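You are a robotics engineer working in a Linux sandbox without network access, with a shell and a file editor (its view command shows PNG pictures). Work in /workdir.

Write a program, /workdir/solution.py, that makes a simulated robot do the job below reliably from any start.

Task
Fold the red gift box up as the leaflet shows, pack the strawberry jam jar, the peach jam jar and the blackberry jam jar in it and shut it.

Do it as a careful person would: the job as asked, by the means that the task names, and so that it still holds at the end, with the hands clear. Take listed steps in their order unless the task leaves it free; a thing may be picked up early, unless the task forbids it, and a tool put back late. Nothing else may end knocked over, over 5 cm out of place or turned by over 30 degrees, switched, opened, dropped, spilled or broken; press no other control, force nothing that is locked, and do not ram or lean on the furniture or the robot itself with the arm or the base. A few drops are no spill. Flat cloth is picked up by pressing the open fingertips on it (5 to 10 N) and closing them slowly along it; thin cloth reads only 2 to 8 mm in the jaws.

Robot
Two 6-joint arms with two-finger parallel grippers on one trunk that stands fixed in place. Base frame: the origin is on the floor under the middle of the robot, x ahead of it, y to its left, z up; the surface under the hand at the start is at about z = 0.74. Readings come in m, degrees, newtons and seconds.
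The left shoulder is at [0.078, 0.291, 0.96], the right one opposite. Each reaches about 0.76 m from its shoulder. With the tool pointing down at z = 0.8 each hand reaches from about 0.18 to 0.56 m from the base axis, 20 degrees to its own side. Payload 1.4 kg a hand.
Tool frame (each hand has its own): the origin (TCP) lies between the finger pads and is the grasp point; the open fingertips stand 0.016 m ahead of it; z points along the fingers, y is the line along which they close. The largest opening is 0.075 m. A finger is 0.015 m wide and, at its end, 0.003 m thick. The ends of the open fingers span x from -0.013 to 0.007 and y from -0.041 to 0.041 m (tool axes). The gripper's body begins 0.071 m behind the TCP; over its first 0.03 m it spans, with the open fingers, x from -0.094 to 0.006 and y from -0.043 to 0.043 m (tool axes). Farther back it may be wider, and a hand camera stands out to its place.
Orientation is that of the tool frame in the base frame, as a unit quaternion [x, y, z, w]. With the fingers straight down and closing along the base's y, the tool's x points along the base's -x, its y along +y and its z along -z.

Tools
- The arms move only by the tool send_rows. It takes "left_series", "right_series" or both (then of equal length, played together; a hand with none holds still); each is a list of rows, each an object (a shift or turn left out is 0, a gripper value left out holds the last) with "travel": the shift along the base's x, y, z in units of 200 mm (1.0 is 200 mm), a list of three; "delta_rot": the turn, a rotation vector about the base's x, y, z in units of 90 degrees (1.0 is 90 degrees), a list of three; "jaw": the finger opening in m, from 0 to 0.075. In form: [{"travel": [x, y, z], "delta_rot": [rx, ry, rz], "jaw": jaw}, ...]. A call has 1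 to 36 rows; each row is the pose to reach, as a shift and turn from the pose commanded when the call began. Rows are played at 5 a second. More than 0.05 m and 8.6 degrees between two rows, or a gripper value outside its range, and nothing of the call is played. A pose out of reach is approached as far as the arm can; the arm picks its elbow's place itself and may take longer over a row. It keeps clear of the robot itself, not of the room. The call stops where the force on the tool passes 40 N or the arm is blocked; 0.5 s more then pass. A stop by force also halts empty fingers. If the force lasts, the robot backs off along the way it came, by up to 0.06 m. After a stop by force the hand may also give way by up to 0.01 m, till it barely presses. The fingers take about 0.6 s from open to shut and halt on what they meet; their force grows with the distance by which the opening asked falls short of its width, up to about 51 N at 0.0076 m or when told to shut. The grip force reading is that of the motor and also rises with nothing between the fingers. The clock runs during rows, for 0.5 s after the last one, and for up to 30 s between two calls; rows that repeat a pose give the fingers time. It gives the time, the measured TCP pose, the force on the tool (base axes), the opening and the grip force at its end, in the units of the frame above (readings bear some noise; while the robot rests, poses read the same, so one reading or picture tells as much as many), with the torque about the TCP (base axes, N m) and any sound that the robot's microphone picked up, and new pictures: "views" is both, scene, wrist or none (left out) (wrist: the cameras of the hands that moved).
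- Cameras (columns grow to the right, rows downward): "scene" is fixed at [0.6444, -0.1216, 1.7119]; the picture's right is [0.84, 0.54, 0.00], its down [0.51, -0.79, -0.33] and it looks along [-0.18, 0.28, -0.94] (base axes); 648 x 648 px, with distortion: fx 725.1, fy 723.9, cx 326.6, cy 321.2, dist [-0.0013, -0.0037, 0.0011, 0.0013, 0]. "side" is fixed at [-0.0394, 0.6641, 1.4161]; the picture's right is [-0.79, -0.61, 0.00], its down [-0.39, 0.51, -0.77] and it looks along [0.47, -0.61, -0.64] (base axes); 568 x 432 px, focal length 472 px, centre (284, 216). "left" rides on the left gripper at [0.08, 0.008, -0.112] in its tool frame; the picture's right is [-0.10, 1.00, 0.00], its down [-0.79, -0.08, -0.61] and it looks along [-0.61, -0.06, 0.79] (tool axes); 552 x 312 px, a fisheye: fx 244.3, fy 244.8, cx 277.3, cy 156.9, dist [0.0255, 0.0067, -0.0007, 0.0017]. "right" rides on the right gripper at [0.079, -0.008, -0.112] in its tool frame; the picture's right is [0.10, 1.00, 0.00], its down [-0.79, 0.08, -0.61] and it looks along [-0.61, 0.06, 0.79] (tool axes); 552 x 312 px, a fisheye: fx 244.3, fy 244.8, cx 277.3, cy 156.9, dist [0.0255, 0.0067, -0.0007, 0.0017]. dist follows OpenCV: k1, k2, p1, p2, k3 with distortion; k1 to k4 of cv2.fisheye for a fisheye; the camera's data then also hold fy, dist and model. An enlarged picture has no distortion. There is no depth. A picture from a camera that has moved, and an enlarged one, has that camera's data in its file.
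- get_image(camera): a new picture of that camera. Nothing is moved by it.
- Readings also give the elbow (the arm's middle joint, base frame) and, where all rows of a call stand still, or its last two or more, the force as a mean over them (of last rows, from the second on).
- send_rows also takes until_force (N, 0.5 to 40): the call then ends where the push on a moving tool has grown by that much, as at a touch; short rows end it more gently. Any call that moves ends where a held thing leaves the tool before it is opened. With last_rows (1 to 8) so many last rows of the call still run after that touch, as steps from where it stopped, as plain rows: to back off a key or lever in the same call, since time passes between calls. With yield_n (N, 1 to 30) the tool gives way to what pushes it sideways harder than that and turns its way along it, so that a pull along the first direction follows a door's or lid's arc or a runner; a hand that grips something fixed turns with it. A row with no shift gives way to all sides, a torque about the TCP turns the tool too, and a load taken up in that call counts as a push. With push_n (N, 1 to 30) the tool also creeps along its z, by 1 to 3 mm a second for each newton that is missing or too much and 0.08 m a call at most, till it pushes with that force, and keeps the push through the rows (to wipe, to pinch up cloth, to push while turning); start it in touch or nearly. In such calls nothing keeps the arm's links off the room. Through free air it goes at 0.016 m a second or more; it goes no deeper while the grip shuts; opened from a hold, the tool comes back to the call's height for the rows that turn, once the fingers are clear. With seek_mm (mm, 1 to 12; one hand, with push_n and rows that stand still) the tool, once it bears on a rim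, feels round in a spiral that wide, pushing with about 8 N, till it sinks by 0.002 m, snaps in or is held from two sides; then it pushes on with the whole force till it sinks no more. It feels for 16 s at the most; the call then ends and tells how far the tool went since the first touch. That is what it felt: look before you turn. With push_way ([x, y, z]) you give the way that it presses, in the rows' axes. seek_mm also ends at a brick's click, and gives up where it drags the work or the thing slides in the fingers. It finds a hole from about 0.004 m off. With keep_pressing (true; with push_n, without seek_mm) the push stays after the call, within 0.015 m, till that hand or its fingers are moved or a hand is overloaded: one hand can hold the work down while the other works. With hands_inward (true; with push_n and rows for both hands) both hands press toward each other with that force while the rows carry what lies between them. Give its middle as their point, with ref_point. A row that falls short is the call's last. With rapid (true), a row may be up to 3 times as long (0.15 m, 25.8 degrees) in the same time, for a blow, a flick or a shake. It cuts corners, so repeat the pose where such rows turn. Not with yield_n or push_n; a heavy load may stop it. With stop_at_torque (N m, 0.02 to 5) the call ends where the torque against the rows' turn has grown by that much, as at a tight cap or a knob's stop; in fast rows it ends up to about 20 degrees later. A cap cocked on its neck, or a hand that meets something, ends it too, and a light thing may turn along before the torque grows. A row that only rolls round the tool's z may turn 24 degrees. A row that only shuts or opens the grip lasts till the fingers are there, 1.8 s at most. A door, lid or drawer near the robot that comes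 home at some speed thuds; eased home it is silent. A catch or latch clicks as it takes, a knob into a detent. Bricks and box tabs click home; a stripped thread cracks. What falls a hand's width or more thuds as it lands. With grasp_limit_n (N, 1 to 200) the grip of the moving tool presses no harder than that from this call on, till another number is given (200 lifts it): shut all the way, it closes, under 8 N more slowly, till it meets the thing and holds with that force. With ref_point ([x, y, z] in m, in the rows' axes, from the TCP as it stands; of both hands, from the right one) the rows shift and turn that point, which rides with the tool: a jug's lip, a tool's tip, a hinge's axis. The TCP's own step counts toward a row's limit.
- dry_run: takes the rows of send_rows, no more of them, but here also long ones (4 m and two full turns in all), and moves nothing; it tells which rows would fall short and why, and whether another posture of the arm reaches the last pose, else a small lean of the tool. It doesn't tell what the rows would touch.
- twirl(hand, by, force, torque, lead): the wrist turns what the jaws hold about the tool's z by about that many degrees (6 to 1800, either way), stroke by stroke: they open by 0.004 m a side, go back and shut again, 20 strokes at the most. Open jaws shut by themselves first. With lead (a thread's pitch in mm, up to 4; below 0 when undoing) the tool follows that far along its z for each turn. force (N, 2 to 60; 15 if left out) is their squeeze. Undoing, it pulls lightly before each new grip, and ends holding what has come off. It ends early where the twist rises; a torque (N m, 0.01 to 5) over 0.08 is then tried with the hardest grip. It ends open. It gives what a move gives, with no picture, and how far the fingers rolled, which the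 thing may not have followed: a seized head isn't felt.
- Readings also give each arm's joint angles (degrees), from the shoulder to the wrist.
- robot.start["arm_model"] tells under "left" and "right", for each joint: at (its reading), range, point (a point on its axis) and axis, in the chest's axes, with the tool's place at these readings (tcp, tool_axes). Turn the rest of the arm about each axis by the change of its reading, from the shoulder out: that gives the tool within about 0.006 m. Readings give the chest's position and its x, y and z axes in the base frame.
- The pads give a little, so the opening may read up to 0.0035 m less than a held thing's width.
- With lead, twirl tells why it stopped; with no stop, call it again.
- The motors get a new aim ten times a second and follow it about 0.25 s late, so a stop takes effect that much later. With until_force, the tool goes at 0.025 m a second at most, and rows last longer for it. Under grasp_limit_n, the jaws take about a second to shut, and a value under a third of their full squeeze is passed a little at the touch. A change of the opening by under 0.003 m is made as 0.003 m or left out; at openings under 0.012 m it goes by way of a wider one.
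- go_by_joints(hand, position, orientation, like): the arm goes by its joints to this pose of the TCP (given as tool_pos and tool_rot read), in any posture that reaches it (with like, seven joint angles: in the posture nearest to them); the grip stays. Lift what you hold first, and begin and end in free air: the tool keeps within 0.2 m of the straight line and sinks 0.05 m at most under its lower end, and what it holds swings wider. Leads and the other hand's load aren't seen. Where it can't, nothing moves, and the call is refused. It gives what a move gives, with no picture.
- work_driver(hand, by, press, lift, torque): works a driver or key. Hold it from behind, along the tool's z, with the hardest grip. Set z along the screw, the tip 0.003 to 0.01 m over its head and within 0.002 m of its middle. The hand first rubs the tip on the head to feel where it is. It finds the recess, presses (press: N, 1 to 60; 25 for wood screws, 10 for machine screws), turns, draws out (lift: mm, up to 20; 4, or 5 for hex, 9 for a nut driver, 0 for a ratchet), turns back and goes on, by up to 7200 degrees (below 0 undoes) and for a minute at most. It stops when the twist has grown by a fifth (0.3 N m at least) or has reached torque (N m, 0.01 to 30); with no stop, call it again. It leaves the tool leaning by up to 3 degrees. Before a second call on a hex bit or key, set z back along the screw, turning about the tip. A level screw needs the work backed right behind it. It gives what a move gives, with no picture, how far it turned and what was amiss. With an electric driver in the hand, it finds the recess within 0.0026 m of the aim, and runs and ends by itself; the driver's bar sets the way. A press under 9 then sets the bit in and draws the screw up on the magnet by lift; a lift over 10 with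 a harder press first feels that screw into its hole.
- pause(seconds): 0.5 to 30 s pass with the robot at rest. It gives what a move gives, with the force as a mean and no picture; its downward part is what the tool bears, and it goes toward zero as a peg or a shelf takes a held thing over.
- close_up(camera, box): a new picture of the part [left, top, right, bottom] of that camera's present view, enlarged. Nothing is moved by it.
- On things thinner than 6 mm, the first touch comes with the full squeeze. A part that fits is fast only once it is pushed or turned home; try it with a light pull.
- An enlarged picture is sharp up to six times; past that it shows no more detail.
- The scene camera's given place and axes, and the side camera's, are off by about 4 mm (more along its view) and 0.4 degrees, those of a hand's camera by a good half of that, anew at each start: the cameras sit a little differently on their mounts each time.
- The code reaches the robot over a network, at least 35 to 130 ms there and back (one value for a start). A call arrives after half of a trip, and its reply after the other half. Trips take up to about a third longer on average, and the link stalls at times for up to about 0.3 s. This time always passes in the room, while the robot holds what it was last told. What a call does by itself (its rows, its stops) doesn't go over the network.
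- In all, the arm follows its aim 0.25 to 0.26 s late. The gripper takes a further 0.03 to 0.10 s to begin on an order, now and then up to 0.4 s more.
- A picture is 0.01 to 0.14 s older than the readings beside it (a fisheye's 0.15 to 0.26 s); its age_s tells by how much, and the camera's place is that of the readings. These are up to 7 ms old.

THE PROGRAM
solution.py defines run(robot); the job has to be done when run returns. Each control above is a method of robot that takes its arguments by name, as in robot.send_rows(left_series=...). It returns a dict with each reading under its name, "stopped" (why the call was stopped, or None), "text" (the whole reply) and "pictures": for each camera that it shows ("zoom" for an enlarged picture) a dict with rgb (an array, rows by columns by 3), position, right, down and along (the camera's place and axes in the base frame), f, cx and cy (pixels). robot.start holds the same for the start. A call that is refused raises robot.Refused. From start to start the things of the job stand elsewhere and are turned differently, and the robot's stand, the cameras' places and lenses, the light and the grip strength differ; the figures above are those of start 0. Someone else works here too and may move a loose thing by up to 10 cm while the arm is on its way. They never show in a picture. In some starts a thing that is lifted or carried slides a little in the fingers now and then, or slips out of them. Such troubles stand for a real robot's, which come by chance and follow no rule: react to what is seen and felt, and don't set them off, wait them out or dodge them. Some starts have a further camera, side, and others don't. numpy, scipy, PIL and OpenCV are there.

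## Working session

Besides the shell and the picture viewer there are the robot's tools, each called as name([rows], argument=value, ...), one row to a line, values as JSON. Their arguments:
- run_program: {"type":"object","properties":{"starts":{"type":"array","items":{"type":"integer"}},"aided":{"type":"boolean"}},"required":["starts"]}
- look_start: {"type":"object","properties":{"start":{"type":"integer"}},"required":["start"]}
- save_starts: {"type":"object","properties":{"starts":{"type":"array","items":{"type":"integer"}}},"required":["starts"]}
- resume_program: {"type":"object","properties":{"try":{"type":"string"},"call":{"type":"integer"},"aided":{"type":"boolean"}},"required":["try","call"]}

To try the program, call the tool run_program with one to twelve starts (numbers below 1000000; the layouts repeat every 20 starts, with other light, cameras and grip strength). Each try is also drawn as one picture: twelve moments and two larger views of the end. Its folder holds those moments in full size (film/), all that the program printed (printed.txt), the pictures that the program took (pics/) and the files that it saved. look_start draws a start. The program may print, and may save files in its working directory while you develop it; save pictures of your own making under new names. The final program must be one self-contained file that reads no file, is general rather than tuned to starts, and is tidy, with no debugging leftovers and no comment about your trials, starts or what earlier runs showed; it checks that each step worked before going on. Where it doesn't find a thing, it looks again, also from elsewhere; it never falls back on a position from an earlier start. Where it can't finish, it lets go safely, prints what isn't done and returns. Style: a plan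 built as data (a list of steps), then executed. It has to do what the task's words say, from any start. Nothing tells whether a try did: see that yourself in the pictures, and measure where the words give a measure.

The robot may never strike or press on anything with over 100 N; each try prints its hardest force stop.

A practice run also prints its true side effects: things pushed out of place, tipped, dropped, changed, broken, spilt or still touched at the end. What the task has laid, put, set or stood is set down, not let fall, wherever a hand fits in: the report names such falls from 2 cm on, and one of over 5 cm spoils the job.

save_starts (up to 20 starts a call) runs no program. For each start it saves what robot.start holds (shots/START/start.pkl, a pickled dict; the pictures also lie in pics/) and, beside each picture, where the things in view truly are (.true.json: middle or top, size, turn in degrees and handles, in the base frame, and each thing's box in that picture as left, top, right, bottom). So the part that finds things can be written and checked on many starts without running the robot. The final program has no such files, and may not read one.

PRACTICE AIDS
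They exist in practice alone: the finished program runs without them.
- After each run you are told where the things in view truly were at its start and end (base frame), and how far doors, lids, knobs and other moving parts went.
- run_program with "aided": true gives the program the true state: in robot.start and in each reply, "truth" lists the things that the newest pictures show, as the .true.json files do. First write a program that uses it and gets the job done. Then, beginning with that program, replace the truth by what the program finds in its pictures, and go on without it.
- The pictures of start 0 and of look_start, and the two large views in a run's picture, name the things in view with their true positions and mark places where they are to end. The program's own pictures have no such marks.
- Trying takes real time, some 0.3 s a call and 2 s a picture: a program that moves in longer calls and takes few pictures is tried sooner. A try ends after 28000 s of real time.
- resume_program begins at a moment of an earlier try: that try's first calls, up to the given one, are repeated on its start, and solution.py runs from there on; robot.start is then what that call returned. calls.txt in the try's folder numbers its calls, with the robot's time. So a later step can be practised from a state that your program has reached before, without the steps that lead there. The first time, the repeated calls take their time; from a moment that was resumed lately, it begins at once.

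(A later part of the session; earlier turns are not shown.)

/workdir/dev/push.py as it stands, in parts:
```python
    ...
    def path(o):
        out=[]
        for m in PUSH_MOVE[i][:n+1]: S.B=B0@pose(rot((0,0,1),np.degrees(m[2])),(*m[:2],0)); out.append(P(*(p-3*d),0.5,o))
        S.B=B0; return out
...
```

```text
truly, at the end (base frame, m): red gift box middle [0.416, 0.15, 0.741], turned -80.0 degrees; strawberry jam jar middle [0.424, 0.104, 0.76], turned -58.0 degrees; red gift box inside top [0.42, 0.15, 0.743], turned -80.0 degrees; red gift box left wall top middle [0.4, 0.236, 0.8], turned to 81.9 degrees (shut 90.0, open 0.0); tasting jar tray middle [0.367, -0.243, 0.746], turned -97.0 degrees; red gift box left front ear middle [0.374, 0.231, 0.769], turned to 89.4 degrees (shut 90.0, open 0.0); red gift box left outer wall middle [0.4, 0.239, 0.771], turned to 89.6 degrees (shut 90.0, open 0.0); red gift box left inner wall middle [0.401, 0.232, 0.772], turned to 97.3 degrees (shut 90.0, open 0.0); red gift box left lid wing middle [0.403, 0.227, 0.776], turned to 92.8 degrees (shut 90.0, open 0.0); red gift box left back ear middle [0.426, 0.241, 0.768], turned to 89.4 degrees (shut 90.0, open 0.0); washing basket middle [0.6, -0.51, 0.79], turned -90.0 degrees; green t-shirt middle [0.603, -0.501, 0.776], its own corners (two of the hem, then the upper outer ends) [[0.524, -0.505, 0.745], [0.596, -0.497, 0.745], [0.652, -0.599, 0.745], [0.548, -0.424, 0.745]], the middle of its top edge [0.687, -0.524, 0.749], 20% lying open
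truly, parts that move: red gift box right outer wall turns from 90 (shut) to 0 (open) degrees: -0 at the start, -0.2 to 90.6 on the way, 89.6 at the end; red gift box right back ear turns from 90 (shut) to 0 (open) degrees: 0 at the start, -5.2 to 164.4 on the way, 89.4 at the end; red gift box back wall turns from 90 (shut) to 0 (open) degrees: -0 at the start, -0.1 to 138.8 on the way, 91.3 at the end; red gift box right wall top turns from 90 (shut) to 0 (open) degrees: -0 at the start, -1.8 to 99.5 on the way, 81.7 at the end; red gift box right front ear turns from 90 (shut) to 0 (open) degrees: -0 at the start, -40.6 to 172 on the way, 89.4 at the end; red gift box front wall turns from 90 (shut) to 0 (open) degrees: 0 at the start, -0.1 to 153.4 on the way, 89.1 at the end; red gift box right inner wall turns from 90 (shut) to 0 (open) degrees: -0 at the start, -0 to 112.5 on the way, 97.5 at the end; red gift box right lid wing turns from 90 (shut) to 0 (open) degrees: 0 at the start, 0 to 172 on the way, 93.6 at the end
The box is folded, packed and shut.

start 333: the program ran to its end; ended at 982 s after 515 calls; force stops 0; side effects: none; picture: runs/104_start333/film.png
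truly, at the start (base frame, m): red gift box middle [0.398, 0.353, 0.741], turned -70.0 degrees; strawberry jam jar middle [0.361, -0.075, 0.761], turned -91.0 degrees; red gift box inside top [0.402, 0.354, 0.743], turned -70.0 degrees; peach jam jar middle [0.436, -0.077, 0.761], turned -91.0 degrees; blackberry jam jar middle [0.511, -0.078, 0.761], turned -91.0 degrees; red gift box right front ear middle [0.364, 0.227, 0.741], turned to -0.0 degrees (shut 90.0, open 0.0); red gift box front wall middle [0.327, 0.328, 0.741], turned to 0.0 degrees (shut 90.0, open 0.0); red gift box right outer wall middle [0.438, 0.24, 0.741], turned to -0.0 degrees (shut 90.0, open 0.0); red gift box right wall top middle [0.449, 0.21, 0.741], turned to -0.0 degrees (shut 90.0, open 0.0); red gift box right inner wall middle [0.459, 0.18, 0.741], turned to -0.0 degrees (shut 90.0, open 0.0); red gift box right back ear middle [0.504, 0.277, 0.741], turned to 0.0 degrees (shut 90.0, open 0.0); red gift box left front ear middle [0.292, 0.43, 0.741], turned to -0.0 degrees (shut 90.0, open 0.0); red gift box back wall middle [0.469, 0.379, 0.741], turned to -0.0 degrees (shut 90.0, open 0.0); red gift box left outer wall middle [0.358, 0.466, 0.741], turned to -0.0 degrees (shut 90.0, open 0.0); red gift box left wall top middle [0.347, 0.497, 0.741], turned to -0.0 degrees (shut 90.0, open 0.0); red gift box right lid wing middle [0.572, 0.309, 0.741], turned to 0.0 degrees (shut 90.0, open 0.0)
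truly, at the end (base frame, m): red gift box middle [0.408, 0.164, 0.741], turned -79.0 degrees; strawberry jam jar middle [0.416, 0.115, 0.76], turned -38.0 degrees; red gift box inside top [0.412, 0.164, 0.743], turned -79.0 degrees; peach jam jar middle [0.409, 0.167, 0.76], turned -71.0 degrees; blackberry jam jar middle [0.396, 0.215, 0.76], turned -36.0 degrees; red gift box left wall top middle [0.391, 0.25, 0.8], turned to 82.6 degrees (shut 90.0, open 0.0); red gift box left front ear middle [0.365, 0.245, 0.769], turned to 89.4 degrees (shut 90.0, open 0.0); red gift box left outer wall middle [0.39, 0.253, 0.771], turned to 89.6 degrees (shut 90.0, open 0.0); red gift box left inner wall middle [0.392, 0.246, 0.772], turned to 96.7 degrees (shut 90.0, open 0.0); red gift box left lid wing middle [0.394, 0.242, 0.776], turned to 90.2 degrees (shut 90.0, open 0.0); red gift box left back ear middle [0.416, 0.255, 0.768], turned to 89.4 degrees (shut 90.0, open 0.0)
truly, parts that move: red gift box right front ear turns from 90 (shut) to 0 (open) degrees: -0 at the start, -34.2 to 172 on the way, 89.4 at the end; red gift box front wall turns from 90 (shut) to 0 (open) degrees: 0 at the start, -0.1 to 151.4 on the way, 89.1 at the end; red gift box right outer wall turns from 90 (shut) to 0 (open) degrees: -0 at the start, -0.1 to 90.6 on the way, 89.6 at the end; red gift box right wall top turns from 90 (shut) to 0 (open) degrees: -0 at the start, -1.9 to 98.9 on the way, 83 at the end; red gift box right inner wall turns from 90 (shut) to 0 (open) degrees: -0 at the start, -0 to 110.5 on the way, 96.3 at the end; red gift box right back ear turns from 90 (shut) to 0 (open) degrees: 0 at the start, -5.1 to 167.3 on the way, 89.4 at the end; red gift box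 left front ear turns from 90 (shut) to 0 (open) degrees: -0 at the start, -34.2 to 172 on the way, 89.4 at the end; red gift box back wall turns from 90 (shut) to 0 (open) degrees: -0 at the start, -0.1 to 138.8 on the way, 91.3 at the end
The box is folded, packed and shut.

start 334: the program ran to its end; ended at 1048 s after 523 calls; force stops 0; side effects: none; picture: runs/104_start334/film.png
truly, at the start (base frame, m): red gift box middle [0.408, 0.237, 0.741], turned -102.0 degrees; strawberry jam jar middle [0.338, -0.121, 0.761], turned -96.0 degrees; red gift box inside top [0.412, 0.236, 0.743], turned -102.0 degrees; peach jam jar middle [0.412, -0.129, 0.761], turned -96.0 degrees; blackberry jam jar middle [0.487, -0.138, 0.761], turned -96.0 degrees; red gift box front wall middle [0.334, 0.252, 0.741], turned to 0.0 degrees (shut 90.0, open 0.0); red gift box right front ear middle [0.313, 0.147, 0.741], turned to -0.0 degrees (shut 90.0, open 0.0); red gift box right outer wall middle [0.383, 0.119, 0.741], turned to -0.0 degrees (shut 90.0, open 0.0); tasting jar tray middle [0.412, -0.129, 0.746], turned -96.0 degrees; red gift box right wall top middle [0.376, 0.087, 0.741], turned to -0.0 degrees (shut 90.0, open 0.0); red gift box back wall middle [0.482, 0.221, 0.741], turned to -0.0 degrees (shut 90.0, open 0.0); red gift box right back ear middle [0.458, 0.116, 0.741], turned to 0.0 degrees (shut 90.0, open 0.0); red gift box left front ear middle [0.357, 0.357, 0.741], turned to -0.0 degrees (shut 90.0, open 0.0); red gift box right inner wall middle [0.37, 0.057, 0.741], turned to -0.0 degrees (shut 90.0, open 0.0); red gift box left outer wall middle [0.432, 0.354, 0.741], turned to -0.0 degrees (shut 90.0, open 0.0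); red gift box left back ear middle [0.502, 0.327, 0.741], turned to 0.0 degrees (shut 90.0, open 0.0)
truly, at the end (base frame, m): red gift box middle [0.399, 0.142, 0.741], turned -78.0 degrees; strawberry jam jar middle [0.41, 0.094, 0.76], turned -40.0 degrees; red gift box inside top [0.403, 0.143, 0.743], turned -78.0 degrees; peach jam jar middle [0.399, 0.144, 0.76], turned -39.0 degrees; blackberry jam jar middle [0.39, 0.189, 0.76], turned -40.0 degrees; red gift box left wall top middle [0.381, 0.227, 0.8], turned to 81.1 degrees (shut 90.0, open 0.0); red gift box left front ear middle [0.355, 0.222, 0.769], turned to 89.4 degrees (shut 90.0, open 0.0); red gift box left outer wall middle [0.38, 0.231, 0.771], turned to 89.6 degrees (shut 90.0, open 0.0); red gift box left inner wall middle [0.382, 0.224, 0.772], turned to 98.1 degrees (shut 90.0, open 0.0); red gift box left lid wing middle [0.384, 0.219, 0.776], turned to 93.6 degrees (shut 90.0, open 0.0); red gift box left back ear middle [0.406, 0.233, 0.768], turned to 89.4 degrees (shut 90.0, open 0.0)
truly, parts that move: red gift box front wall turns from 90 (shut) to 0 (open) degrees: 0 at the start, 0 to 152.5 on the way, 89.1 at the end; red gift box right front ear turns from 90 (shut) to 0 (open) degrees: -0 at the start, -37.2 to 172 on the way, 89.4 at the end; red gift box right outer wall turns from 90 (shut) to 0 (open) degrees: -0 at the start, -0.1 to 90.5 on the way, 89.6 at the end; red gift box right wall top turns from 90 (shut) to 0 (open) degrees: -0 at the start, -1.6 to 99.1 on the way, 82 at the end; red gift box back wall turns from 90 (shut) to 0 (open) degrees: -0 at the start, -0.1 to 139 on the way, 91.3 at the end; red gift box right back ear turns from 90 (shut)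 to 0 (open) degrees: 0 at the start, -5.4 to 165.2 on the way, 89.4 at the end; red gift box left front ear turns from 90 (shut) to 0 (open) degrees: -0 at the start, -37.2 to 172 on the way, 89.4 at the end; red gift box right inner wall turns from 90 (shut) to 0 (open) degrees: -0 at the start, -0 to 110.3 on the way, 97.2 at the end
The box is folded, packed and shut.

start 335: the program ran to its end; ended at 981 s after 507 calls; force stops 0; side effects: none; picture: runs/104_start335/film.png
truly, at the start (base frame, m): red gift box middle [0.316, 0.221, 0.741], turned -97.0 degrees; strawberry jam jar middle [0.285, -0.108, 0.761], turned -100.0 degrees; red gift box inside top [0.32, 0.22, 0.743], turned -97.0 degrees; peach jam jar middle [0.359, -0.12, 0.761], turned -100.0 degrees; blackberry jam jar middle [0.433, -0.133, 0.761], turned -100.0 degrees; tasting jar tray middle [0.359, -0.12, 0.746], turned -100.0 degrees; red gift box back wall middle [0.391, 0.212, 0.741], turned to -0.0 degrees (shut 90.0, open 0.0); red gift box front wall middle [0.241, 0.23, 0.741], turned to 0.0 degrees (shut 90.0, open 0.0); red gift box right back ear middle [0.377, 0.106, 0.741], turned to 0.0 degrees (shut 90.0, open 0.0); red gift box right outer wall middle [0.302, 0.102, 0.741], turned to -0.0 degrees (shut 90.0, open 0.0); red gift box right inner wall middle [0.294, 0.038, 0.741], turned to -0.0 degrees (shut 90.0, open 0.0); red gift box lid middle [0.464, 0.204, 0.741], turned to -0.0 degrees (shut 90.0, open 0.0); red gift box left back ear middle [0.401, 0.319, 0.741], turned to 0.0 degrees (shut 90.0, open 0.0); red gift box right front ear middle [0.23, 0.123, 0.741], turned to -0.0 degrees (shut 90.0, open 0.0); red gift box left outer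 wall middle [0.329, 0.34, 0.741], turned to -0.0 degrees (shut 90.0, open 0.0); red gift box right wall top middle [0.298, 0.07, 0.741], turned to -0.0 degrees (shut 90.0, open 0.0)
truly, at the end (base frame, m): red gift box middle [0.415, 0.132, 0.741], turned -80.0 degrees; red gift box inside top [0.419, 0.132, 0.743], turned -80.0 degrees; peach jam jar middle [0.419, 0.134, 0.76], turned -46.0 degrees; blackberry jam jar middle [0.409, 0.181, 0.76], turned -46.0 degrees; red gift box left wall top middle [0.4, 0.218, 0.8], turned to 83.5 degrees (shut 90.0, open 0.0); red gift box left front ear middle [0.373, 0.213, 0.769], turned to 89.4 degrees (shut 90.0, open 0.0); red gift box left outer wall middle [0.399, 0.221, 0.771], turned to 89.5 degrees (shut 90.0, open 0.0); red gift box left inner wall middle [0.4, 0.214, 0.772], turned to 95.7 degrees (shut 90.0, open 0.0); red gift box left lid wing middle [0.403, 0.21, 0.776], turned to 91.0 degrees (shut 90.0, open 0.0); red gift box left back ear middle [0.425, 0.222, 0.768], turned to 89.4 degrees (shut 90.0, open 0.0); washing basket middle [0.6, -0.41, 0.79], turned -90.0 degrees; green t-shirt middle [0.603, -0.401, 0.776], its own corners (two of the hem, then the upper outer ends) [[0.524, -0.405, 0.745], [0.596, -0.397, 0.745], [0.652, -0.499, 0.745], [0.548, -0.324, 0.745]], the middle of its top edge [0.687, -0.424, 0.749], 20% lying open
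truly, parts that move: red gift box back wall turns from 90 (shut) to 0 (open) degrees: -0 at the start, -0 to 138.8 on the way, 91.3 at the end; red gift box front wall turns from 90 (shut) to 0 (open) degrees: 0 at the start, -0.1 to 151.9 on the way, 89.1 at the end; red gift box right back ear turns from 90 (shut) to 0 (open) degrees: 0 at the start, -5.3 to 162.1 on the way, 89.4 at the end; red gift box right outer wall turns from 90 (shut) to 0 (open) degrees: -0 at the start, -0.2 to 90.5 on the way, 89.6 at the end; red gift box right inner wall turns from 90 (shut) to 0 (open) degrees: -0 at the start, -0 to 110.8 on the way, 96.1 at the end; red gift box lid turns from 90 (shut) to 0 (open) degrees: -0 at the start, -0.2 to 91.5 on the way, 91.5 at the end; red gift box left back ear turns from 90 (shut) to 0 (open) degrees: 0 at the start, -1 to 168.7 on the way, 89.4 at the end; red gift box right front ear turns from 90 (shut) to 0 (open) degrees: -0 at the start, -37 to 172 on the way, 89.4 at the end
The box is folded, packed and shut.
```

View /workdir/runs/104_start326/film.png

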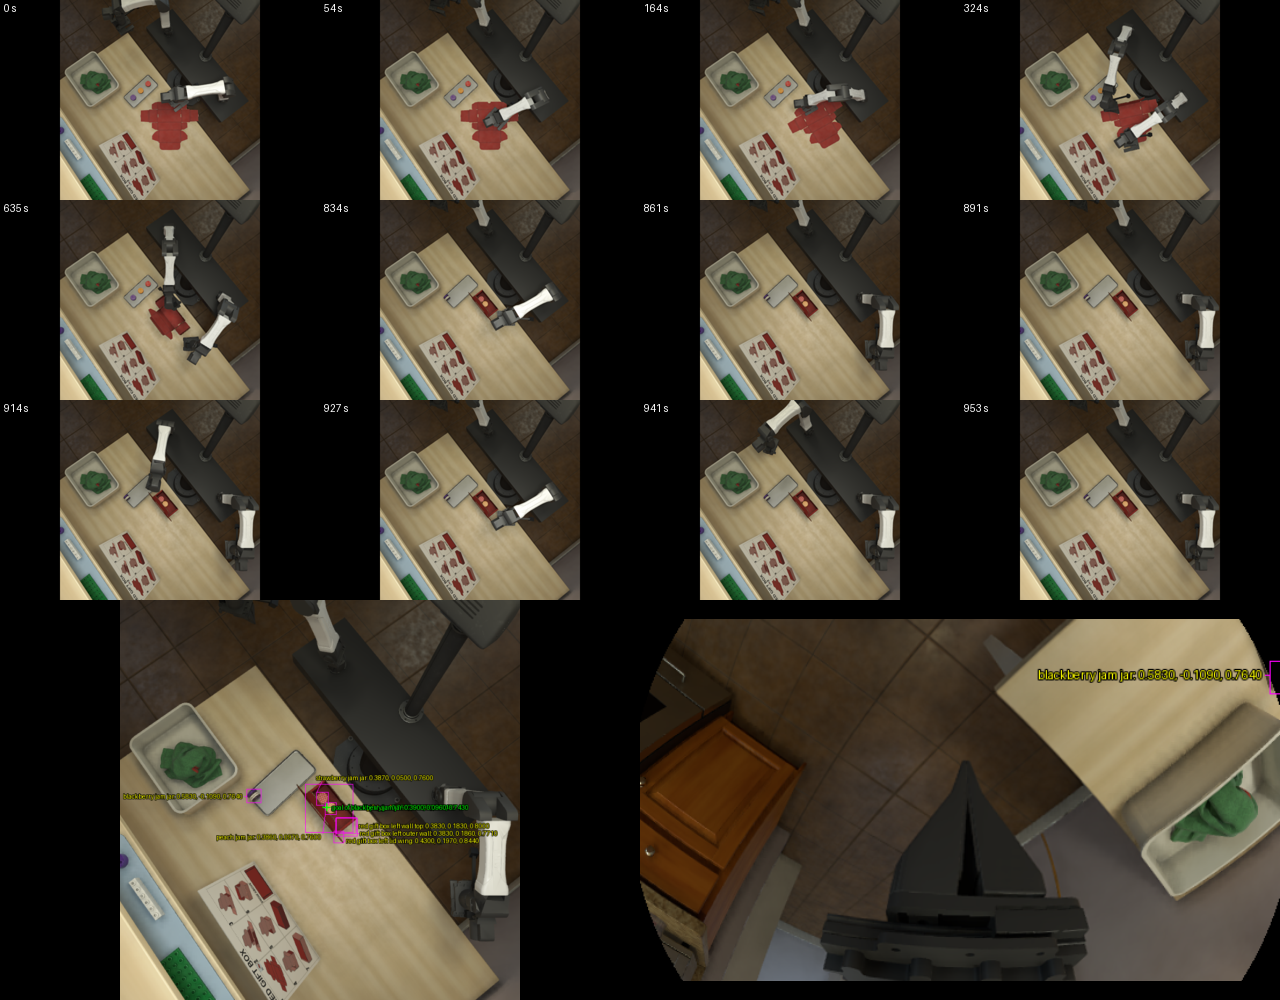

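```bash
cd /workdir; grep -n "def bring" -B22 -A42 src/*.py | sed 's/^src\/[a-z_]*.py.//' ; sed -n 395,480p runs/104_start326/calls.txt | awk '{printf "%s %s %s | ", $1,$2,$4}'; ls runs/104_start326/pics | grep png | awk -F_ '$1>425 && $1<520' | tr '\n' ' '
```

```text
140-    rising = [TUCK_PINCH.aim(back_shape(angle)) for angle in np.linspace(job.angles.get('back', 0), 102, 28)]
141-    job.angles.update(back_shape(104))
142-    job.move(hand, [*rising, TUCK_PINCH.aim(job.angles, 5)], spin=4)
143-    expect(job.arms[hand].gap > 1.2, 'the tuck flap slipped out of the fingers')
144-    job.park('right')
145-    job.move(hand, [TUCK_PINCH.aim(back_shape(angle), 4) for angle in np.linspace(106, 150, 14)], spin=4)
146-    job.angles.update(back=78, lid=1, tuck=22)
147-    job.move(hand, [*(TUCK_PINCH.aim(back_shape(angle)) for angle in np.linspace(143, 105, 6)),
148-                    TUCK_PINCH.aim(job.angles)], spin=4, rest=0)
149-
150-
151-def clamp_front(job, e):
152-    """Have one hand pinch the front wall near an end, stand it upright and hold the box down by it."""
153-    hand, clamp = HAND_AT[e], CLAMPS[e]
154-    if job.holding(hand) != 'front':
155-        stand_by(job, -e)
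156-        clamp.take(job, hand)
157-    if not job.arms[hand].row.push.any():
158-        job.move(hand, [clamp.aim(job.angles, 4), clamp.aim({'front': 90}, 8)], speed=4, grasp_limit_n=200)
159-    job.angles['front'] = 90
160-
161-
162:def bring(job, station):
163-    """Get the box to a station: by pushes while it is flat, later by the hold on it or by its front wall."""
164-    def ease(hand, pinch):
165-        return job.ease(hand, [placed(B, aim) for B in (job.B, on_table(*goal))
166-                               for aim in (pinch.over(job.angles), pinch.aim(job.angles))])
167-    goal, job.home = job.choose_place(station), None
168-    holders = [hand for hand in job.holds if job.holding(hand) in ('front', 'tuck', 'side')]
169-    if job.angles.get('front', 0) < 50:
170-        push_blank(job, goal)
171-        job.park('right')
172-    else:
173-        grips = [('left', FRONT_PINCH), ('left', CLAMPS[-1])] + [('right', CLAMPS[1])] * (not job.jar)
174-        hand, pinch = (holders[-1], None) if holders else max(grips, key=lambda grip: ease(*grip))
175-        job.park(OTHER[hand])
176-        if pinch:
177-            pinch.take(job, hand)
178-        job.carry(hand, goal)
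179-        job.let_go(hand)
180-    job.look()
181-    expect(norm((place_of(job.B) - goal) * [1, 0.7, 2.6]) < 40 or job.room_for_work(station, job.B, -5) > -5,
182-           'the box did not get to where it is wanted')
183-    job.home = station.place, job.B
184-
185-
186-def is_brought(job, station):
187-    """Whether the box has been brought to a station, and is still about there or has room enough where it is."""
188-    if not station or not job.home or (job.home[0] != station.place).any():
189-        return not station
190-    return all(np.less(apart(job.home[1], job.B), (28, 11))) or job.room_for_work(station, job.B, 0) > 0
191-
192-
193-def stand_by(job, e):
194-    """Have a hand wait off its end of the box."""
195-    job.let_go(HAND_AT[e])
196-    job.travel(HAND_AT[e], placed(job.B, at(np.array([e * 215, 10, 150]), lean((-e, 0.5), 20, (e * 0.7, -1)))))
197-
198-
199-# ---------------------------------------------------------------- the ears
200-
201-def on_ear(e, wall, angle, wall_angle=None):
202-    """The shut fingertips on the outside of an ear that is folded by angle; before it if the angle is 0."""
203-    def way(azimuth):
204-        return np.array([-e * cos(azimuth), sin(azimuth), 0])
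395 759.9 get_image | 396 762.9 send_rows | 397 765.5 send_rows | 398 766.9 send_rows | 399 770.1 send_rows | 400 770.3 close_up | 401 770.4 get_image | 402 770.8 get_image | 403 775.1 send_rows | 404 775.2 get_image | 405 777.3 send_rows | 406 779.5 send_rows | 407 781.1 send_rows | 408 785.7 send_rows | 409 785.8 close_up | 410 785.9 get_image | 411 788.8 send_rows | 412 791.7 send_rows | 413 793.9 send_rows | 414 797.1 send_rows | 415 797.2 close_up | 416 797.4 get_image | 417 797.8 get_image | 418 804.0 send_rows | 419 804.0 get_image | 420 806.1 send_rows | 421 808.3 send_rows | 422 810.1 send_rows | 423 812.1 send_rows | 424 817.2 send_rows | 425 817.4 close_up | 426 817.5 get_image | 427 819.0 send_rows | 428 819.1 close_up | 429 819.2 get_image | 430 819.7 get_image | 431 821.0 go_by_joints | 432 828.5 send_rows | 433 829.4 go_by_joints | 434 834.4 send_rows | 435 834.5 get_image | 436 834.9 get_image | 437 838.1 send_rows | 438 838.2 get_image | 439 838.7 get_image | 440 843.2 send_rows | 441 843.3 get_image | 442 843.7 get_image | 443 848.6 send_rows | 444 848.7 get_image | 445 849.1 get_image | 446 852.4 send_rows | 447 852.5 get_image | 448 852.9 get_image | 449 859.6 send_rows | 450 859.6 get_image | 451 860.1 get_image | 452 860.5 close_up | 453 860.8 get_image | 454 865.8 send_rows | 455 865.9 get_image | 456 866.3 get_image | 457 869.3 send_rows | 458 869.4 get_image | 459 869.9 get_image | 460 874.3 send_rows | 461 874.4 get_image | 462 874.8 get_image | 463 879.6 send_rows | 464 879.7 get_image | 465 880.1 get_image | 466 883.3 send_rows | 467 883.5 get_image | 468 883.9 get_image | 469 890.5 send_rows | 470 890.6 get_image | 471 891.0 get_image | 472 891.2 close_up | 473 891.5 get_image | 474 896.5 send_rows | 475 896.5 get_image | 476 896.9 get_image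 | 477 899.9 send_rows | 478 900.0 get_image | 479 900.4 get_image | 480 904.9 send_rows | 427_zoom.png 428_right.png 429_zoom.png 430_right.png 432_right.png 434_right.png 439_zoom.png 440_right.png 445_zoom.png 446_right.png 447_right.png 449_right.png 455_zoom.png 456_right.png 461_zoom.png 462_right.png 463_right.png 465_right.png 471_zoom.png 472_right.png 474_zoom.png 475_right.png 476_scene.png 481_scene.png 482_left.png 484_scene.png 485_left.png 487_scene.png 488_left.png 490_scene.png 491_right.png 493_scene.png 494_right.png 496_scene.png 497_right.png 498_zoom.png 499_scene.png 501_scene.png 502_left.png 504_scene.png 505_left.png 507_scene.png 508_left.png 510_scene.png 511_right.png 513_scene.png 514_right.png 516_scene.png 517_right.png 518_zoom.png 519_scene.png 
```

```bash
cd /workdir; python - <<'E'
from PIL import Image, ImageDraw
names='434_right 440_right 449_right 456_right 465_right 472_right 471_zoom 476_scene 498_zoom'.split()
o=Image.new('RGB',(552*3,340*2+552))
for i,n in enumerate(names):
    im=Image.open(f'/workdir/runs/104_start326/pics/{n}.png').convert('RGB')
    if n=='476_scene': im=im.crop((im.width*.25,im.height*.3,im.width*.6,im.height*.65)).resize((552,552),Image.LANCZOS)
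    im.thumbnail((552,552))
    o.paste(im,(552*(i%3),340*(i//3))); ImageDraw.Draw(o).text((552*(i%3)+4,340*(i//3)+4),n,fill='yellow')
o.save('/tmp/v326.png')
E
cat runs/104_start326/printed.txt | head; cat runs/104_start326/pics/465_right.json; echo;  cat runs/104_start326/pics/449_right.json; cat src/e_rig.py
```

```text
Could not stand the blackberry jam jar in the box: the box is not as it was left.
Could not take the blackberry jam jar: the blackberry jam jar is not in sight.
Could not take the blackberry jam jar: the blackberry jam jar is not in sight.
Could not take the blackberry jam jar: the blackberry jam jar is not in sight.
Could not take the blackberry jam jar: the blackberry jam jar is not in sight.
Not done: take the blackberry jam jar; stand the blackberry jam jar in the box; fold the right lid wing; fold the left lid wing; tuck the lid in; press the lid home; take the hands away and check the box.
{"position": [0.4664, -0.1723, 0.9155], "right": [-0.764, 0.645, -0.0181], "down": [0.3622, 0.4518, 0.8152], "along": [0.5339, 0.6163, -0.5788], "f": 244.3, "cx": 277.3, "cy": 156.9, "fy": 244.8, "dist": [0.0255, 0.0067, -0.0007, 0.0017], "model": "fisheye", "age_s": 0.234}
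{"position": [0.5149, -0.2081, 0.9117], "right": [-0.941, -0.3377, 0.0224], "down": [-0.1669, 0.5207, 0.8373], "along": [-0.2943, 0.7841, -0.5463], "f": 244.3, "cx": 277.3, "cy": 156.9, "fy": 244.8, "dist": [0.0255, 0.0067, -0.0007, 0.0017], "model": "fisheye", "age_s": 0.25}# ---------------------------------------------------------------- moving

Aim = namedtuple('Aim', 'T push jaw', defaults=(FREE, None))


def lean(toward, tilt, camera):
    """Tool axes: the fingers point down, tilted toward a level direction; the camera's side is given."""
    x = unit([camera[0], camera[1], 0])
    return rot(np.cross(unit([toward[0], toward[1], 0]), Z), tilt) @ np.c_[x, np.cross(-Z, x), -Z]


def at(place, R, point=TIP, force=None, jaw=None):
    """The aim that puts a point of the tool at a place, pushing there with a force."""
    push = FREE if force is None else np.r_[force, np.cross(R @ point, force) / 1000]
    return Aim(pose(R, place - R @ point), push, jaw)


def fingertip(R, toward, gap, corner=0):
    """The end of the pad of the finger that lies toward a direction."""
    return TIP + [corner, np.sign(R[:, 1] @ toward) * gap / 2, 0]


def placed(B, aim):
    return Aim(B @ aim.T, (aim.push.reshape(2, 3) @ B[:3, :3].T).ravel(), aim.jaw)


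def backed(aim, distance):
    """The same aim, drawn back along the fingers and without its push."""
    return Aim(aim.T @ shift(0, 0, -distance), FREE, aim.jaw)


def raised(aim, height):
    return Aim(shift(0, 0, height) @ aim.T, FREE, aim.jaw)


class Rig:
    """Both arms, and the calls that move them."""

    def __init__(self, robot):
        self.robot = robot
        self.arms = {side: Arm(robot.start, side) for side in HANDS}
        self.clicks = 0
        self.adrift = set()     # the hands whose commanded pose is known only roughly

    def move(self, hand, aims, speed=20, spin=5, rest=2, **options):
        """Take the tool through the aims on straight lines, by at most speed mm and spin degrees a row."""
        arm, rows = self.arms[hand], []
        last, row = Aim(arm.aim, arm.row.push, arm.row.jaw), arm.row
        for aim in aims:
            aim = aim._replace(jaw=last.jaw if aim.jaw is None else aim.jaw)
            distance, angle = apart(last.T, aim.T)
            count = int(np.ceil(max(distance / speed, angle / spin, norm((aim.push - last.push)[:3]) / 2.5,
                                    abs(aim.jaw - last.jaw) / max(speed, 5), 0.1)))
            steps = np.arange(1, count + 1.0)
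            if rest and aim.T is aims[-1].T and distance > 8 * count:
                steps = np.insert(steps, -1, count - 0.25)
            for t in steps / count:
                push = last.push + t * (aim.push - last.push)
                q = arm.solve(blend(last.T, aim.T, t), row.q, row.way, push)
                way = np.clip(row.way + (q - row.q) / 0.12, -1, 1)
                jaw = last.jaw + t * (aim.jaw - last.jaw)
                row = arm.make_row(q, way, push, jaw if aim.jaw or jaw > LEAST_SHUT else 0)
                rows.append(row)
            last = aim
        return self.play({hand: rows + [row] * rest}, **options)

    def swing(self, routes, jaw=None, rest=2, **options):
        """Take free arms through postures, joint by joint; the fingers go to jaw at the end."""
        plans = {}
        for hand, route in routes.items():
            arm = self.arms[hand]
            if hand in self.adrift:
                self.anchor(hand)
            arm.bias, row, plans[hand] = np.zeros(6), arm.row, []
            for goal in route:
                for q in np.linspace(row.q, goal, int(abs(goal - row.q).max() / 6.5) + 2)[1:]:
                    way = np.clip(row.way + (q - row.q) / 0.12, -1, 1)
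                    row = arm.make_row(q, way, FREE, row.jaw)
                    plans[hand].append(row)
                plans[hand].append(row)
            plans[hand].append(row if jaw is None else row._replace(jaw=jaw))
        count = max(map(len, plans.values())) + rest - 2
        return self.play({hand: rows + rows[-1:] * (count - len(rows)) for hand, rows in plans.items()}, **options)

    def grip(self, hand, jaw, force=200, rows=4):
        """Move the fingers alone; gives the opening at which they end."""
        arm = self.arms[hand]
        self.play({hand: [arm.row._replace(jaw=jaw)] * rows}, grasp_limit_n=force)
        return arm.gap

    def settle(self, hand, tolerance=2.5, limit=1):
        """Nudge an arm until its fingertips are where they are aimed, by at most limit degrees a joint."""
        arm = self.arms[hand]
        for _ in range(3):
            if norm(apply(arm.now, TIP) - apply(arm.aim, TIP)) < tolerance:
                break
            row, miss = arm.row, arm.row.q - arm.q
            off = abs(miss) > 0.2
            arm.bias = np.clip(arm.bias + (miss - 0.15 * np.sign(miss)) * (off & (miss * row.way > 0)), -limit, limit)
            self.play({hand: [arm.make_row(row.q, np.where(off, np.sign(miss), row.way), row.push, row.jaw)] * 2})

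    def anchor(self, hand):
        """Rows count from the pose last commanded, which a stop leaves unknown: command a known one."""
        arm = self.arms[hand]
        T, like = arm.row.command, np.zeros(7)
        like[JOINTS] = arm.q
        try:
            arm.read(self.robot.go_by_joints(hand=hand, position=list(T[:3, 3] / 1000), like=list(like),
                                             orientation=list(Rotation.from_matrix(T[:3, :3]).as_quat())))
            self.adrift.discard(hand)
        except self.robot.Refused:
            pass

    def play(self, plans, slips=3, **options):
        """Send the hands' rows, in as many calls as it takes; go on after a stop for card shifting in the fingers."""
        queue, commands = [], {hand: self.arms[hand].row.command for hand in plans}
        for rows in zip(*plans.values()):
            rows = dict(zip(plans, rows))
            count = int(max(max(np.divide(apart(commands[h], rows[h].command), (46, 8.2))) for h in rows)) + 1
            queue += [{h: row._replace(command=blend(commands[h], row.command, k / count)) for h, row in rows.items()}
                      for k in range(1, count + 1)]
            commands = {h: row.command for h, row in rows.items()}
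        while queue:
            batch = queue[:36]
            series = {hand + '_series': [self.order(hand, rows[hand]) for rows in batch] for hand in plans}
            reply = self.robot.send_rows(**series, **options)
            for arm in self.arms.values():
                arm.read(reply)
            for hand, row in batch[-1].items():
                self.arms[hand].row = row
            self.clicks += 'click' in str(reply.get('heard'))
            stop = reply['stopped'] or next((key for key in reply if 'out of reach' in key), None)
            if not stop:
                queue = queue[36:]
                continue
            for hand in HANDS if reply['stopped'] else plans:
                arm = self.arms[hand]
                before, arm.row = arm.row, Row(read_pose(reply, hand), arm.q, np.zeros(6), FREE, arm.row.jaw)
                self.adrift.add(hand)
                if not reply['stopped']:
                    self.anchor(hand)
                elif hand not in plans and before.push.any() and slips:
                    self.play({hand: [before] * 2}, 0)
            if 'left the tool' not in stop or not slips:
                raise (Trouble if reply['stopped'] else Cramped)(stop)
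            done = int(''.join(filter(str.isdigit, stop.split('row')[-1][:4])) or 1)
            rest = queue[min(done, len(batch)) - 1:]
            return self.play({hand: [rows[hand] for rows in rest] for hand in plans}, slips - 1, **options)

    def order(self, hand, row):
        start = self.arms[hand].row.command
        return {'travel': list((row.command[:3, 3] - start[:3, 3]) / 200),
                'delta_rot': list(turn_of(row.command[:3, :3] @ start[:3, :3].T) / 90),
                'jaw': float(row.jaw) / 1000}
```

View /tmp/v326.png

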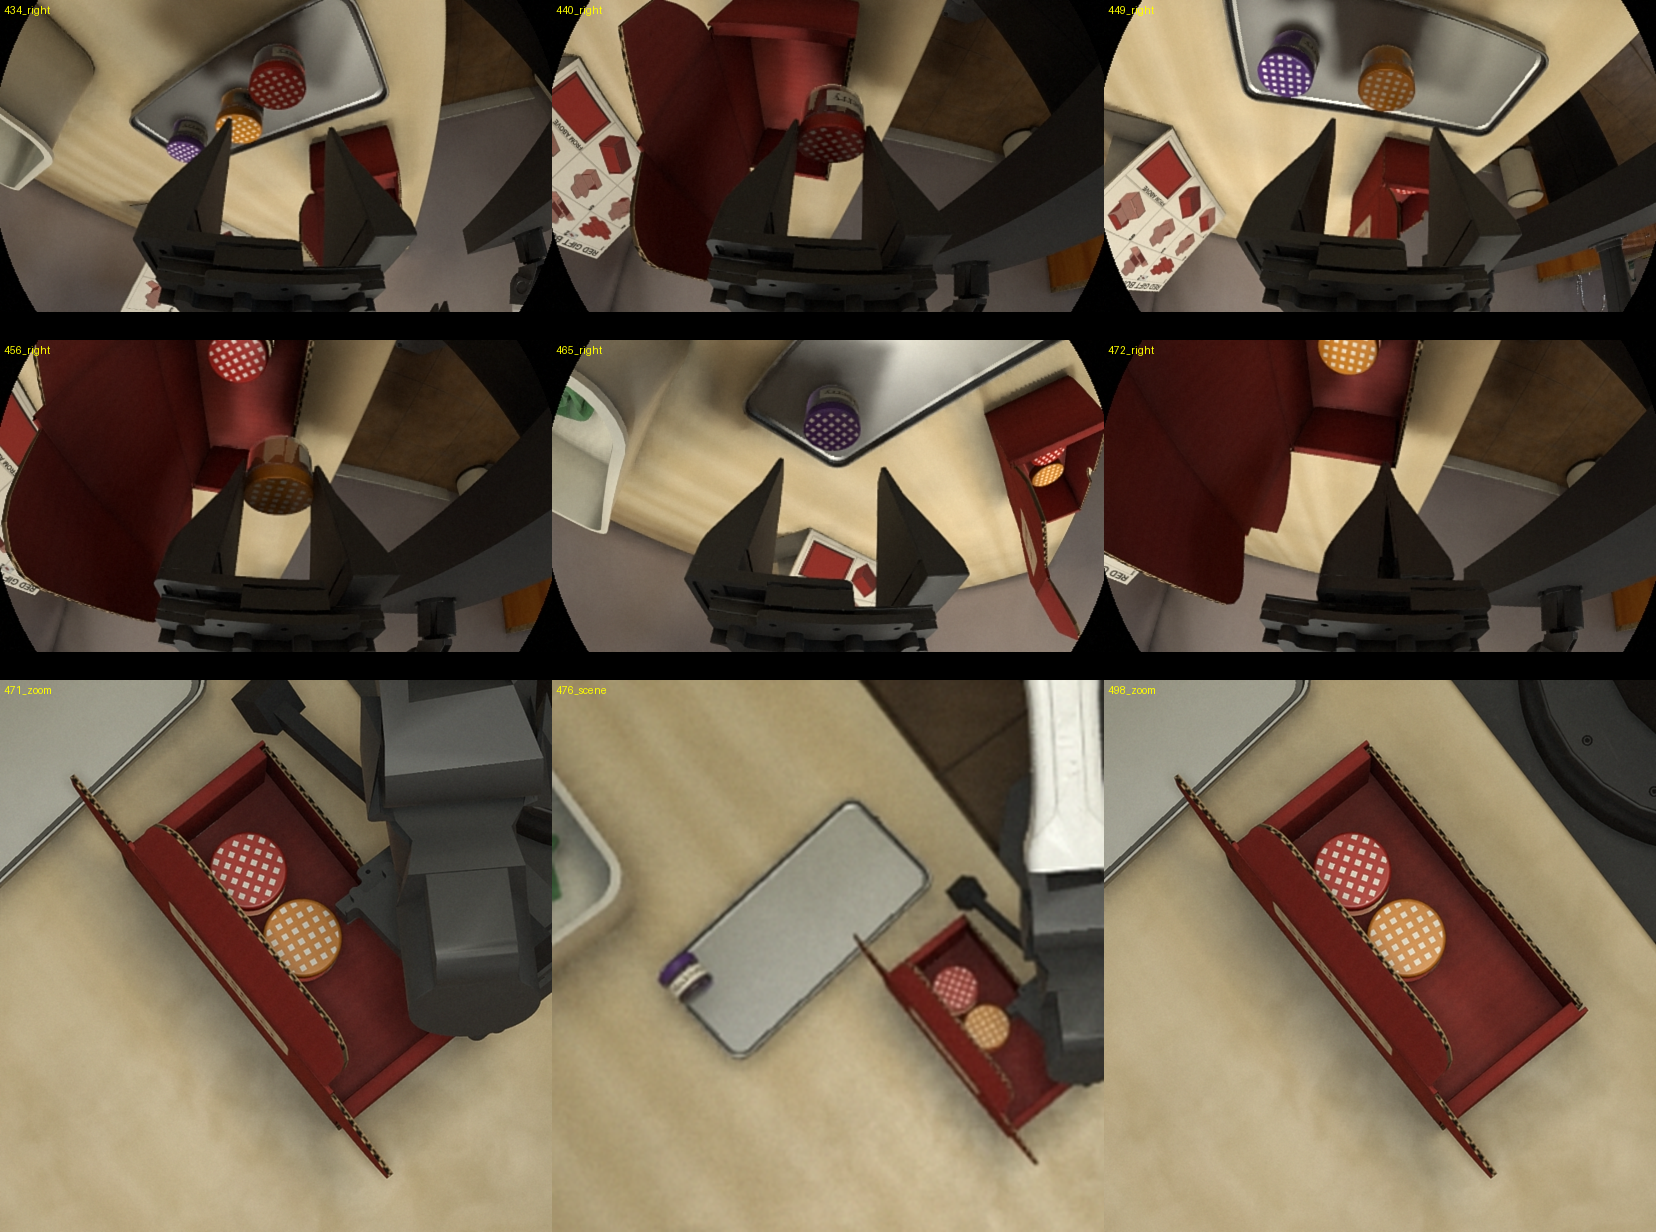

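```bash
cd /workdir; sed -n 505,601p runs/104_start324/calls.txt | awk '{printf "%s %s %s | ", $1,$2,$4}'; echo; ls runs/104_start324/pics | grep png | awk -F_ '$1>555' | tr '\n' ' '; python - <<'E'
from PIL import Image, ImageDraw
import glob,os
ps=[p for p in sorted(glob.glob('/workdir/runs/104_start324/pics/*.png')) if int(os.path.basename(p)[:3])>560]
z=[p for p in ps if 'zoom' in p]; print(len(z))
z=z[:4]+z[-4:]; h=[p for p in ps if 'zoom' not in p and 'scene' not in p][:6]
o=Image.new('RGB',(1656,828+624))
for i,p in enumerate(z):
    im=Image.open(p).convert('RGB').resize((414,414)); ImageDraw.Draw(im).text((4,4),p[-12:],fill='yellow'); o.paste(im,(414*(i%4),414*(i//4)))
for i,p in enumerate(h):
    im=Image.open(p).convert('RGB'); ImageDraw.Draw(im).text((4,4),p[-13:],fill='yellow'); o.paste(im,(552*(i%3),828+312*(i//3)))
o.save('/tmp/v324.png')
E
grep -n "class Pinch" -A50 src/i_walls.py
```

```text
505 963.0 get_image | 506 964.5 send_rows | 507 969.3 send_rows | 508 971.3 send_rows | 509 974.5 send_rows | 510 974.5 close_up | 511 974.6 get_image | 512 982.9 send_rows | 513 985.7 send_rows | 514 985.7 close_up | 515 985.8 get_image | 516 988.3 send_rows | 517 990.7 send_rows | 518 992.6 send_rows | 519 995.9 send_rows | 520 999.9 send_rows | 521 1001.8 send_rows | 522 1003.0 send_rows | 523 1004.6 send_rows | 524 1005.9 send_rows | 525 1006.0 close_up | 526 1006.1 get_image | 527 1007.9 go_by_joints | 528 1009.5 send_rows | 529 1009.5 close_up | 530 1009.6 get_image | 531 1011.6 send_rows | 532 1013.0 send_rows | 533 1014.4 send_rows | 534 1014.5 close_up | 535 1014.6 get_image | 536 1026.3 send_rows | 537 1029.3 send_rows | 538 1031.7 go_by_joints | 539 1034.9 send_rows | 540 1034.9 close_up | 541 1035.0 get_image | 542 1037.2 send_rows | 543 1038.2 send_rows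 | 544 1039.1 send_rows | 545 1040.7 send_rows | 546 1043.3 send_rows | 547 1047.2 send_rows | 548 1049.1 send_rows | 549 1050.5 send_rows | 550 1050.5 close_up | 551 1050.6 get_image | 552 1052.6 send_rows | 553 1052.7 close_up | 554 1052.8 get_image | 555 1057.9 send_rows | 556 1057.9 close_up | 557 1058.0 get_image | 558 1060.2 send_rows | 559 1061.2 send_rows | 560 1062.9 send_rows | 561 1065.4 send_rows | 562 1069.3 send_rows | 563 1071.7 send_rows | 564 1073.1 send_rows | 565 1073.2 close_up | 566 1073.2 get_image | 567 1075.0 send_rows | 568 1075.1 close_up | 569 1075.2 get_image | 570 1080.8 send_rows | 571 1080.9 close_up | 572 1081.0 get_image | 573 1083.2 send_rows | 574 1084.1 send_rows | 575 1085.1 send_rows | 576 1086.0 send_rows | 577 1087.6 send_rows | 578 1090.2 send_rows | 579 1094.1 send_rows | 580 1096.5 send_rows | 581 1097.8 send_rows | 582 1097.9 close_up | 583 1098.0 get_image | 584 1099.8 send_rows | 585 1099.9 close_up | 586 1100.0 get_image | 587 1110.1 send_rows | 588 1118.6 send_rows | 589 1118.6 close_up | 590 1118.7 get_image | 591 1120.8 send_rows | 592 1122.4 send_rows | 593 1125.4 send_rows | 594 1129.2 send_rows | 595 1131.7 send_rows | 596 1133.0 send_rows | 597 1133.1 close_up | 598 1133.2 get_image | 599 1133.6 close_up | 600 1133.7 get_image | 601 1142.0 send_rows | 
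559_zoom.png 560_left.png 563_zoom.png 564_left.png 574_zoom.png 575_left.png 578_zoom.png 579_right.png 583_zoom.png 584_right.png 590_zoom.png 591_left.png 600_zoom.png 601_left.png 603_zoom.png 604_right.png 606_zoom.png 607_left.png 615_zoom.png 616_left.png 618_zoom.png 619_right.png 622_zoom.png 623_left.png 633_zoom.png 634_left.png 636_zoom.png 637_right.png 640_zoom.png 641_right.png 648_zoom.png 649_right.png 650_zoom.png 651_right.png 16
65:class Pinch(namedtuple('Pinch', 'panel x reach upright')):
66-    """A grip on a flap, at x along the box and reach from the crease; upright is the tool's axes when it stands."""
67-
68-    def aim(self, angles, down=0, slope=None, off=0, jaw=0):
69-        crease, along, normal = face(self.panel, angles)
70-        slope = slope_of(self.panel, angles) if slope is None else slope
71-        return at(crease + self.x * X + self.reach * along + off * normal,
72-                  rot(PANELS[self.panel].axis, slope - 90) @ self.upright, np.zeros(3), -down * Z, jaw)
73-
74-    def astride(self, angles):
75-        slope = slope_of(self.panel, angles)
76-        return self.aim(angles, slope=max(slope, 40), off=1.3 * (slope < 40), jaw=20 if slope < 40 else 30)
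77-
78-    def over(self, angles):
79-        return raised(backed(self.astride(angles), 48), 20)
80-
81-    def take(self, job, hand):
82-        """Get the fingers round the flap and shut them; one that lies low is first lifted to 40 degrees."""
83-        job.approach(hand, self.over(job.angles))
84-        astride, low = self.astride(job.angles), 40 - slope_of(self.panel, job.angles)
85-        job.holds[hand] = Hold(self.panel)
86-        job.move(hand, [backed(astride, 45), backed(astride, 35)])
87-        job.rig.settle(hand)
88-        job.move(hand, [astride], speed=8, rest=0)
89-        if low > 0:
90-            job.angles[self.panel] += low
91-            job.move(hand, [self.aim(job.angles, off=-2.6, jaw=12), self.aim(job.angles, jaw=12)], speed=5)
92-        job.pinch(hand, 30)
93-
94-
95-FRONT_PINCH = Pinch('front', 30, 50.6, lean(X, 25, -X))
96-TUCK_PINCH = Pinch('tuck', 8, 43.6, lean(X, 42, -X))
97-CLAMPS = {e: Pinch('front', 60 * e, 46, lean(-e * X, 32, e * X)) for e in END}
98-
99-
100-def raise_front(job):
101-    """Fold the front wall so far past upright that it springs back to upright; keep hold of it."""
102-    def swing(start, end, force):
103-        job.move(hand, [FRONT_PINCH.aim({'front': angle}, np.interp(angle, [90, 128, 148], [2, 4, force]))
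104-                        for angle in np.linspace(start, end, 12)], spin=4, rest=3)
105-        expect(job.arms[hand].gap > 1.2, 'the front wall slipped out of the fingers')
106-    hand = 'left'
107-    FRONT_PINCH.take(job, hand)
108-    for farthest, force in ((156, 23), (157, 24), (158, 25)):
109-        swing(job.angles['front'], farthest, force)
110-        swing(140, 91, 4)
111-        job.release(hand)
112-        job.angles['front'] = 86
113-        job.look()
114-        job.move(hand, [FRONT_PINCH.aim(job.angles, jaw=12)], speed=8)
115-        job.pinch(hand, 30)
```

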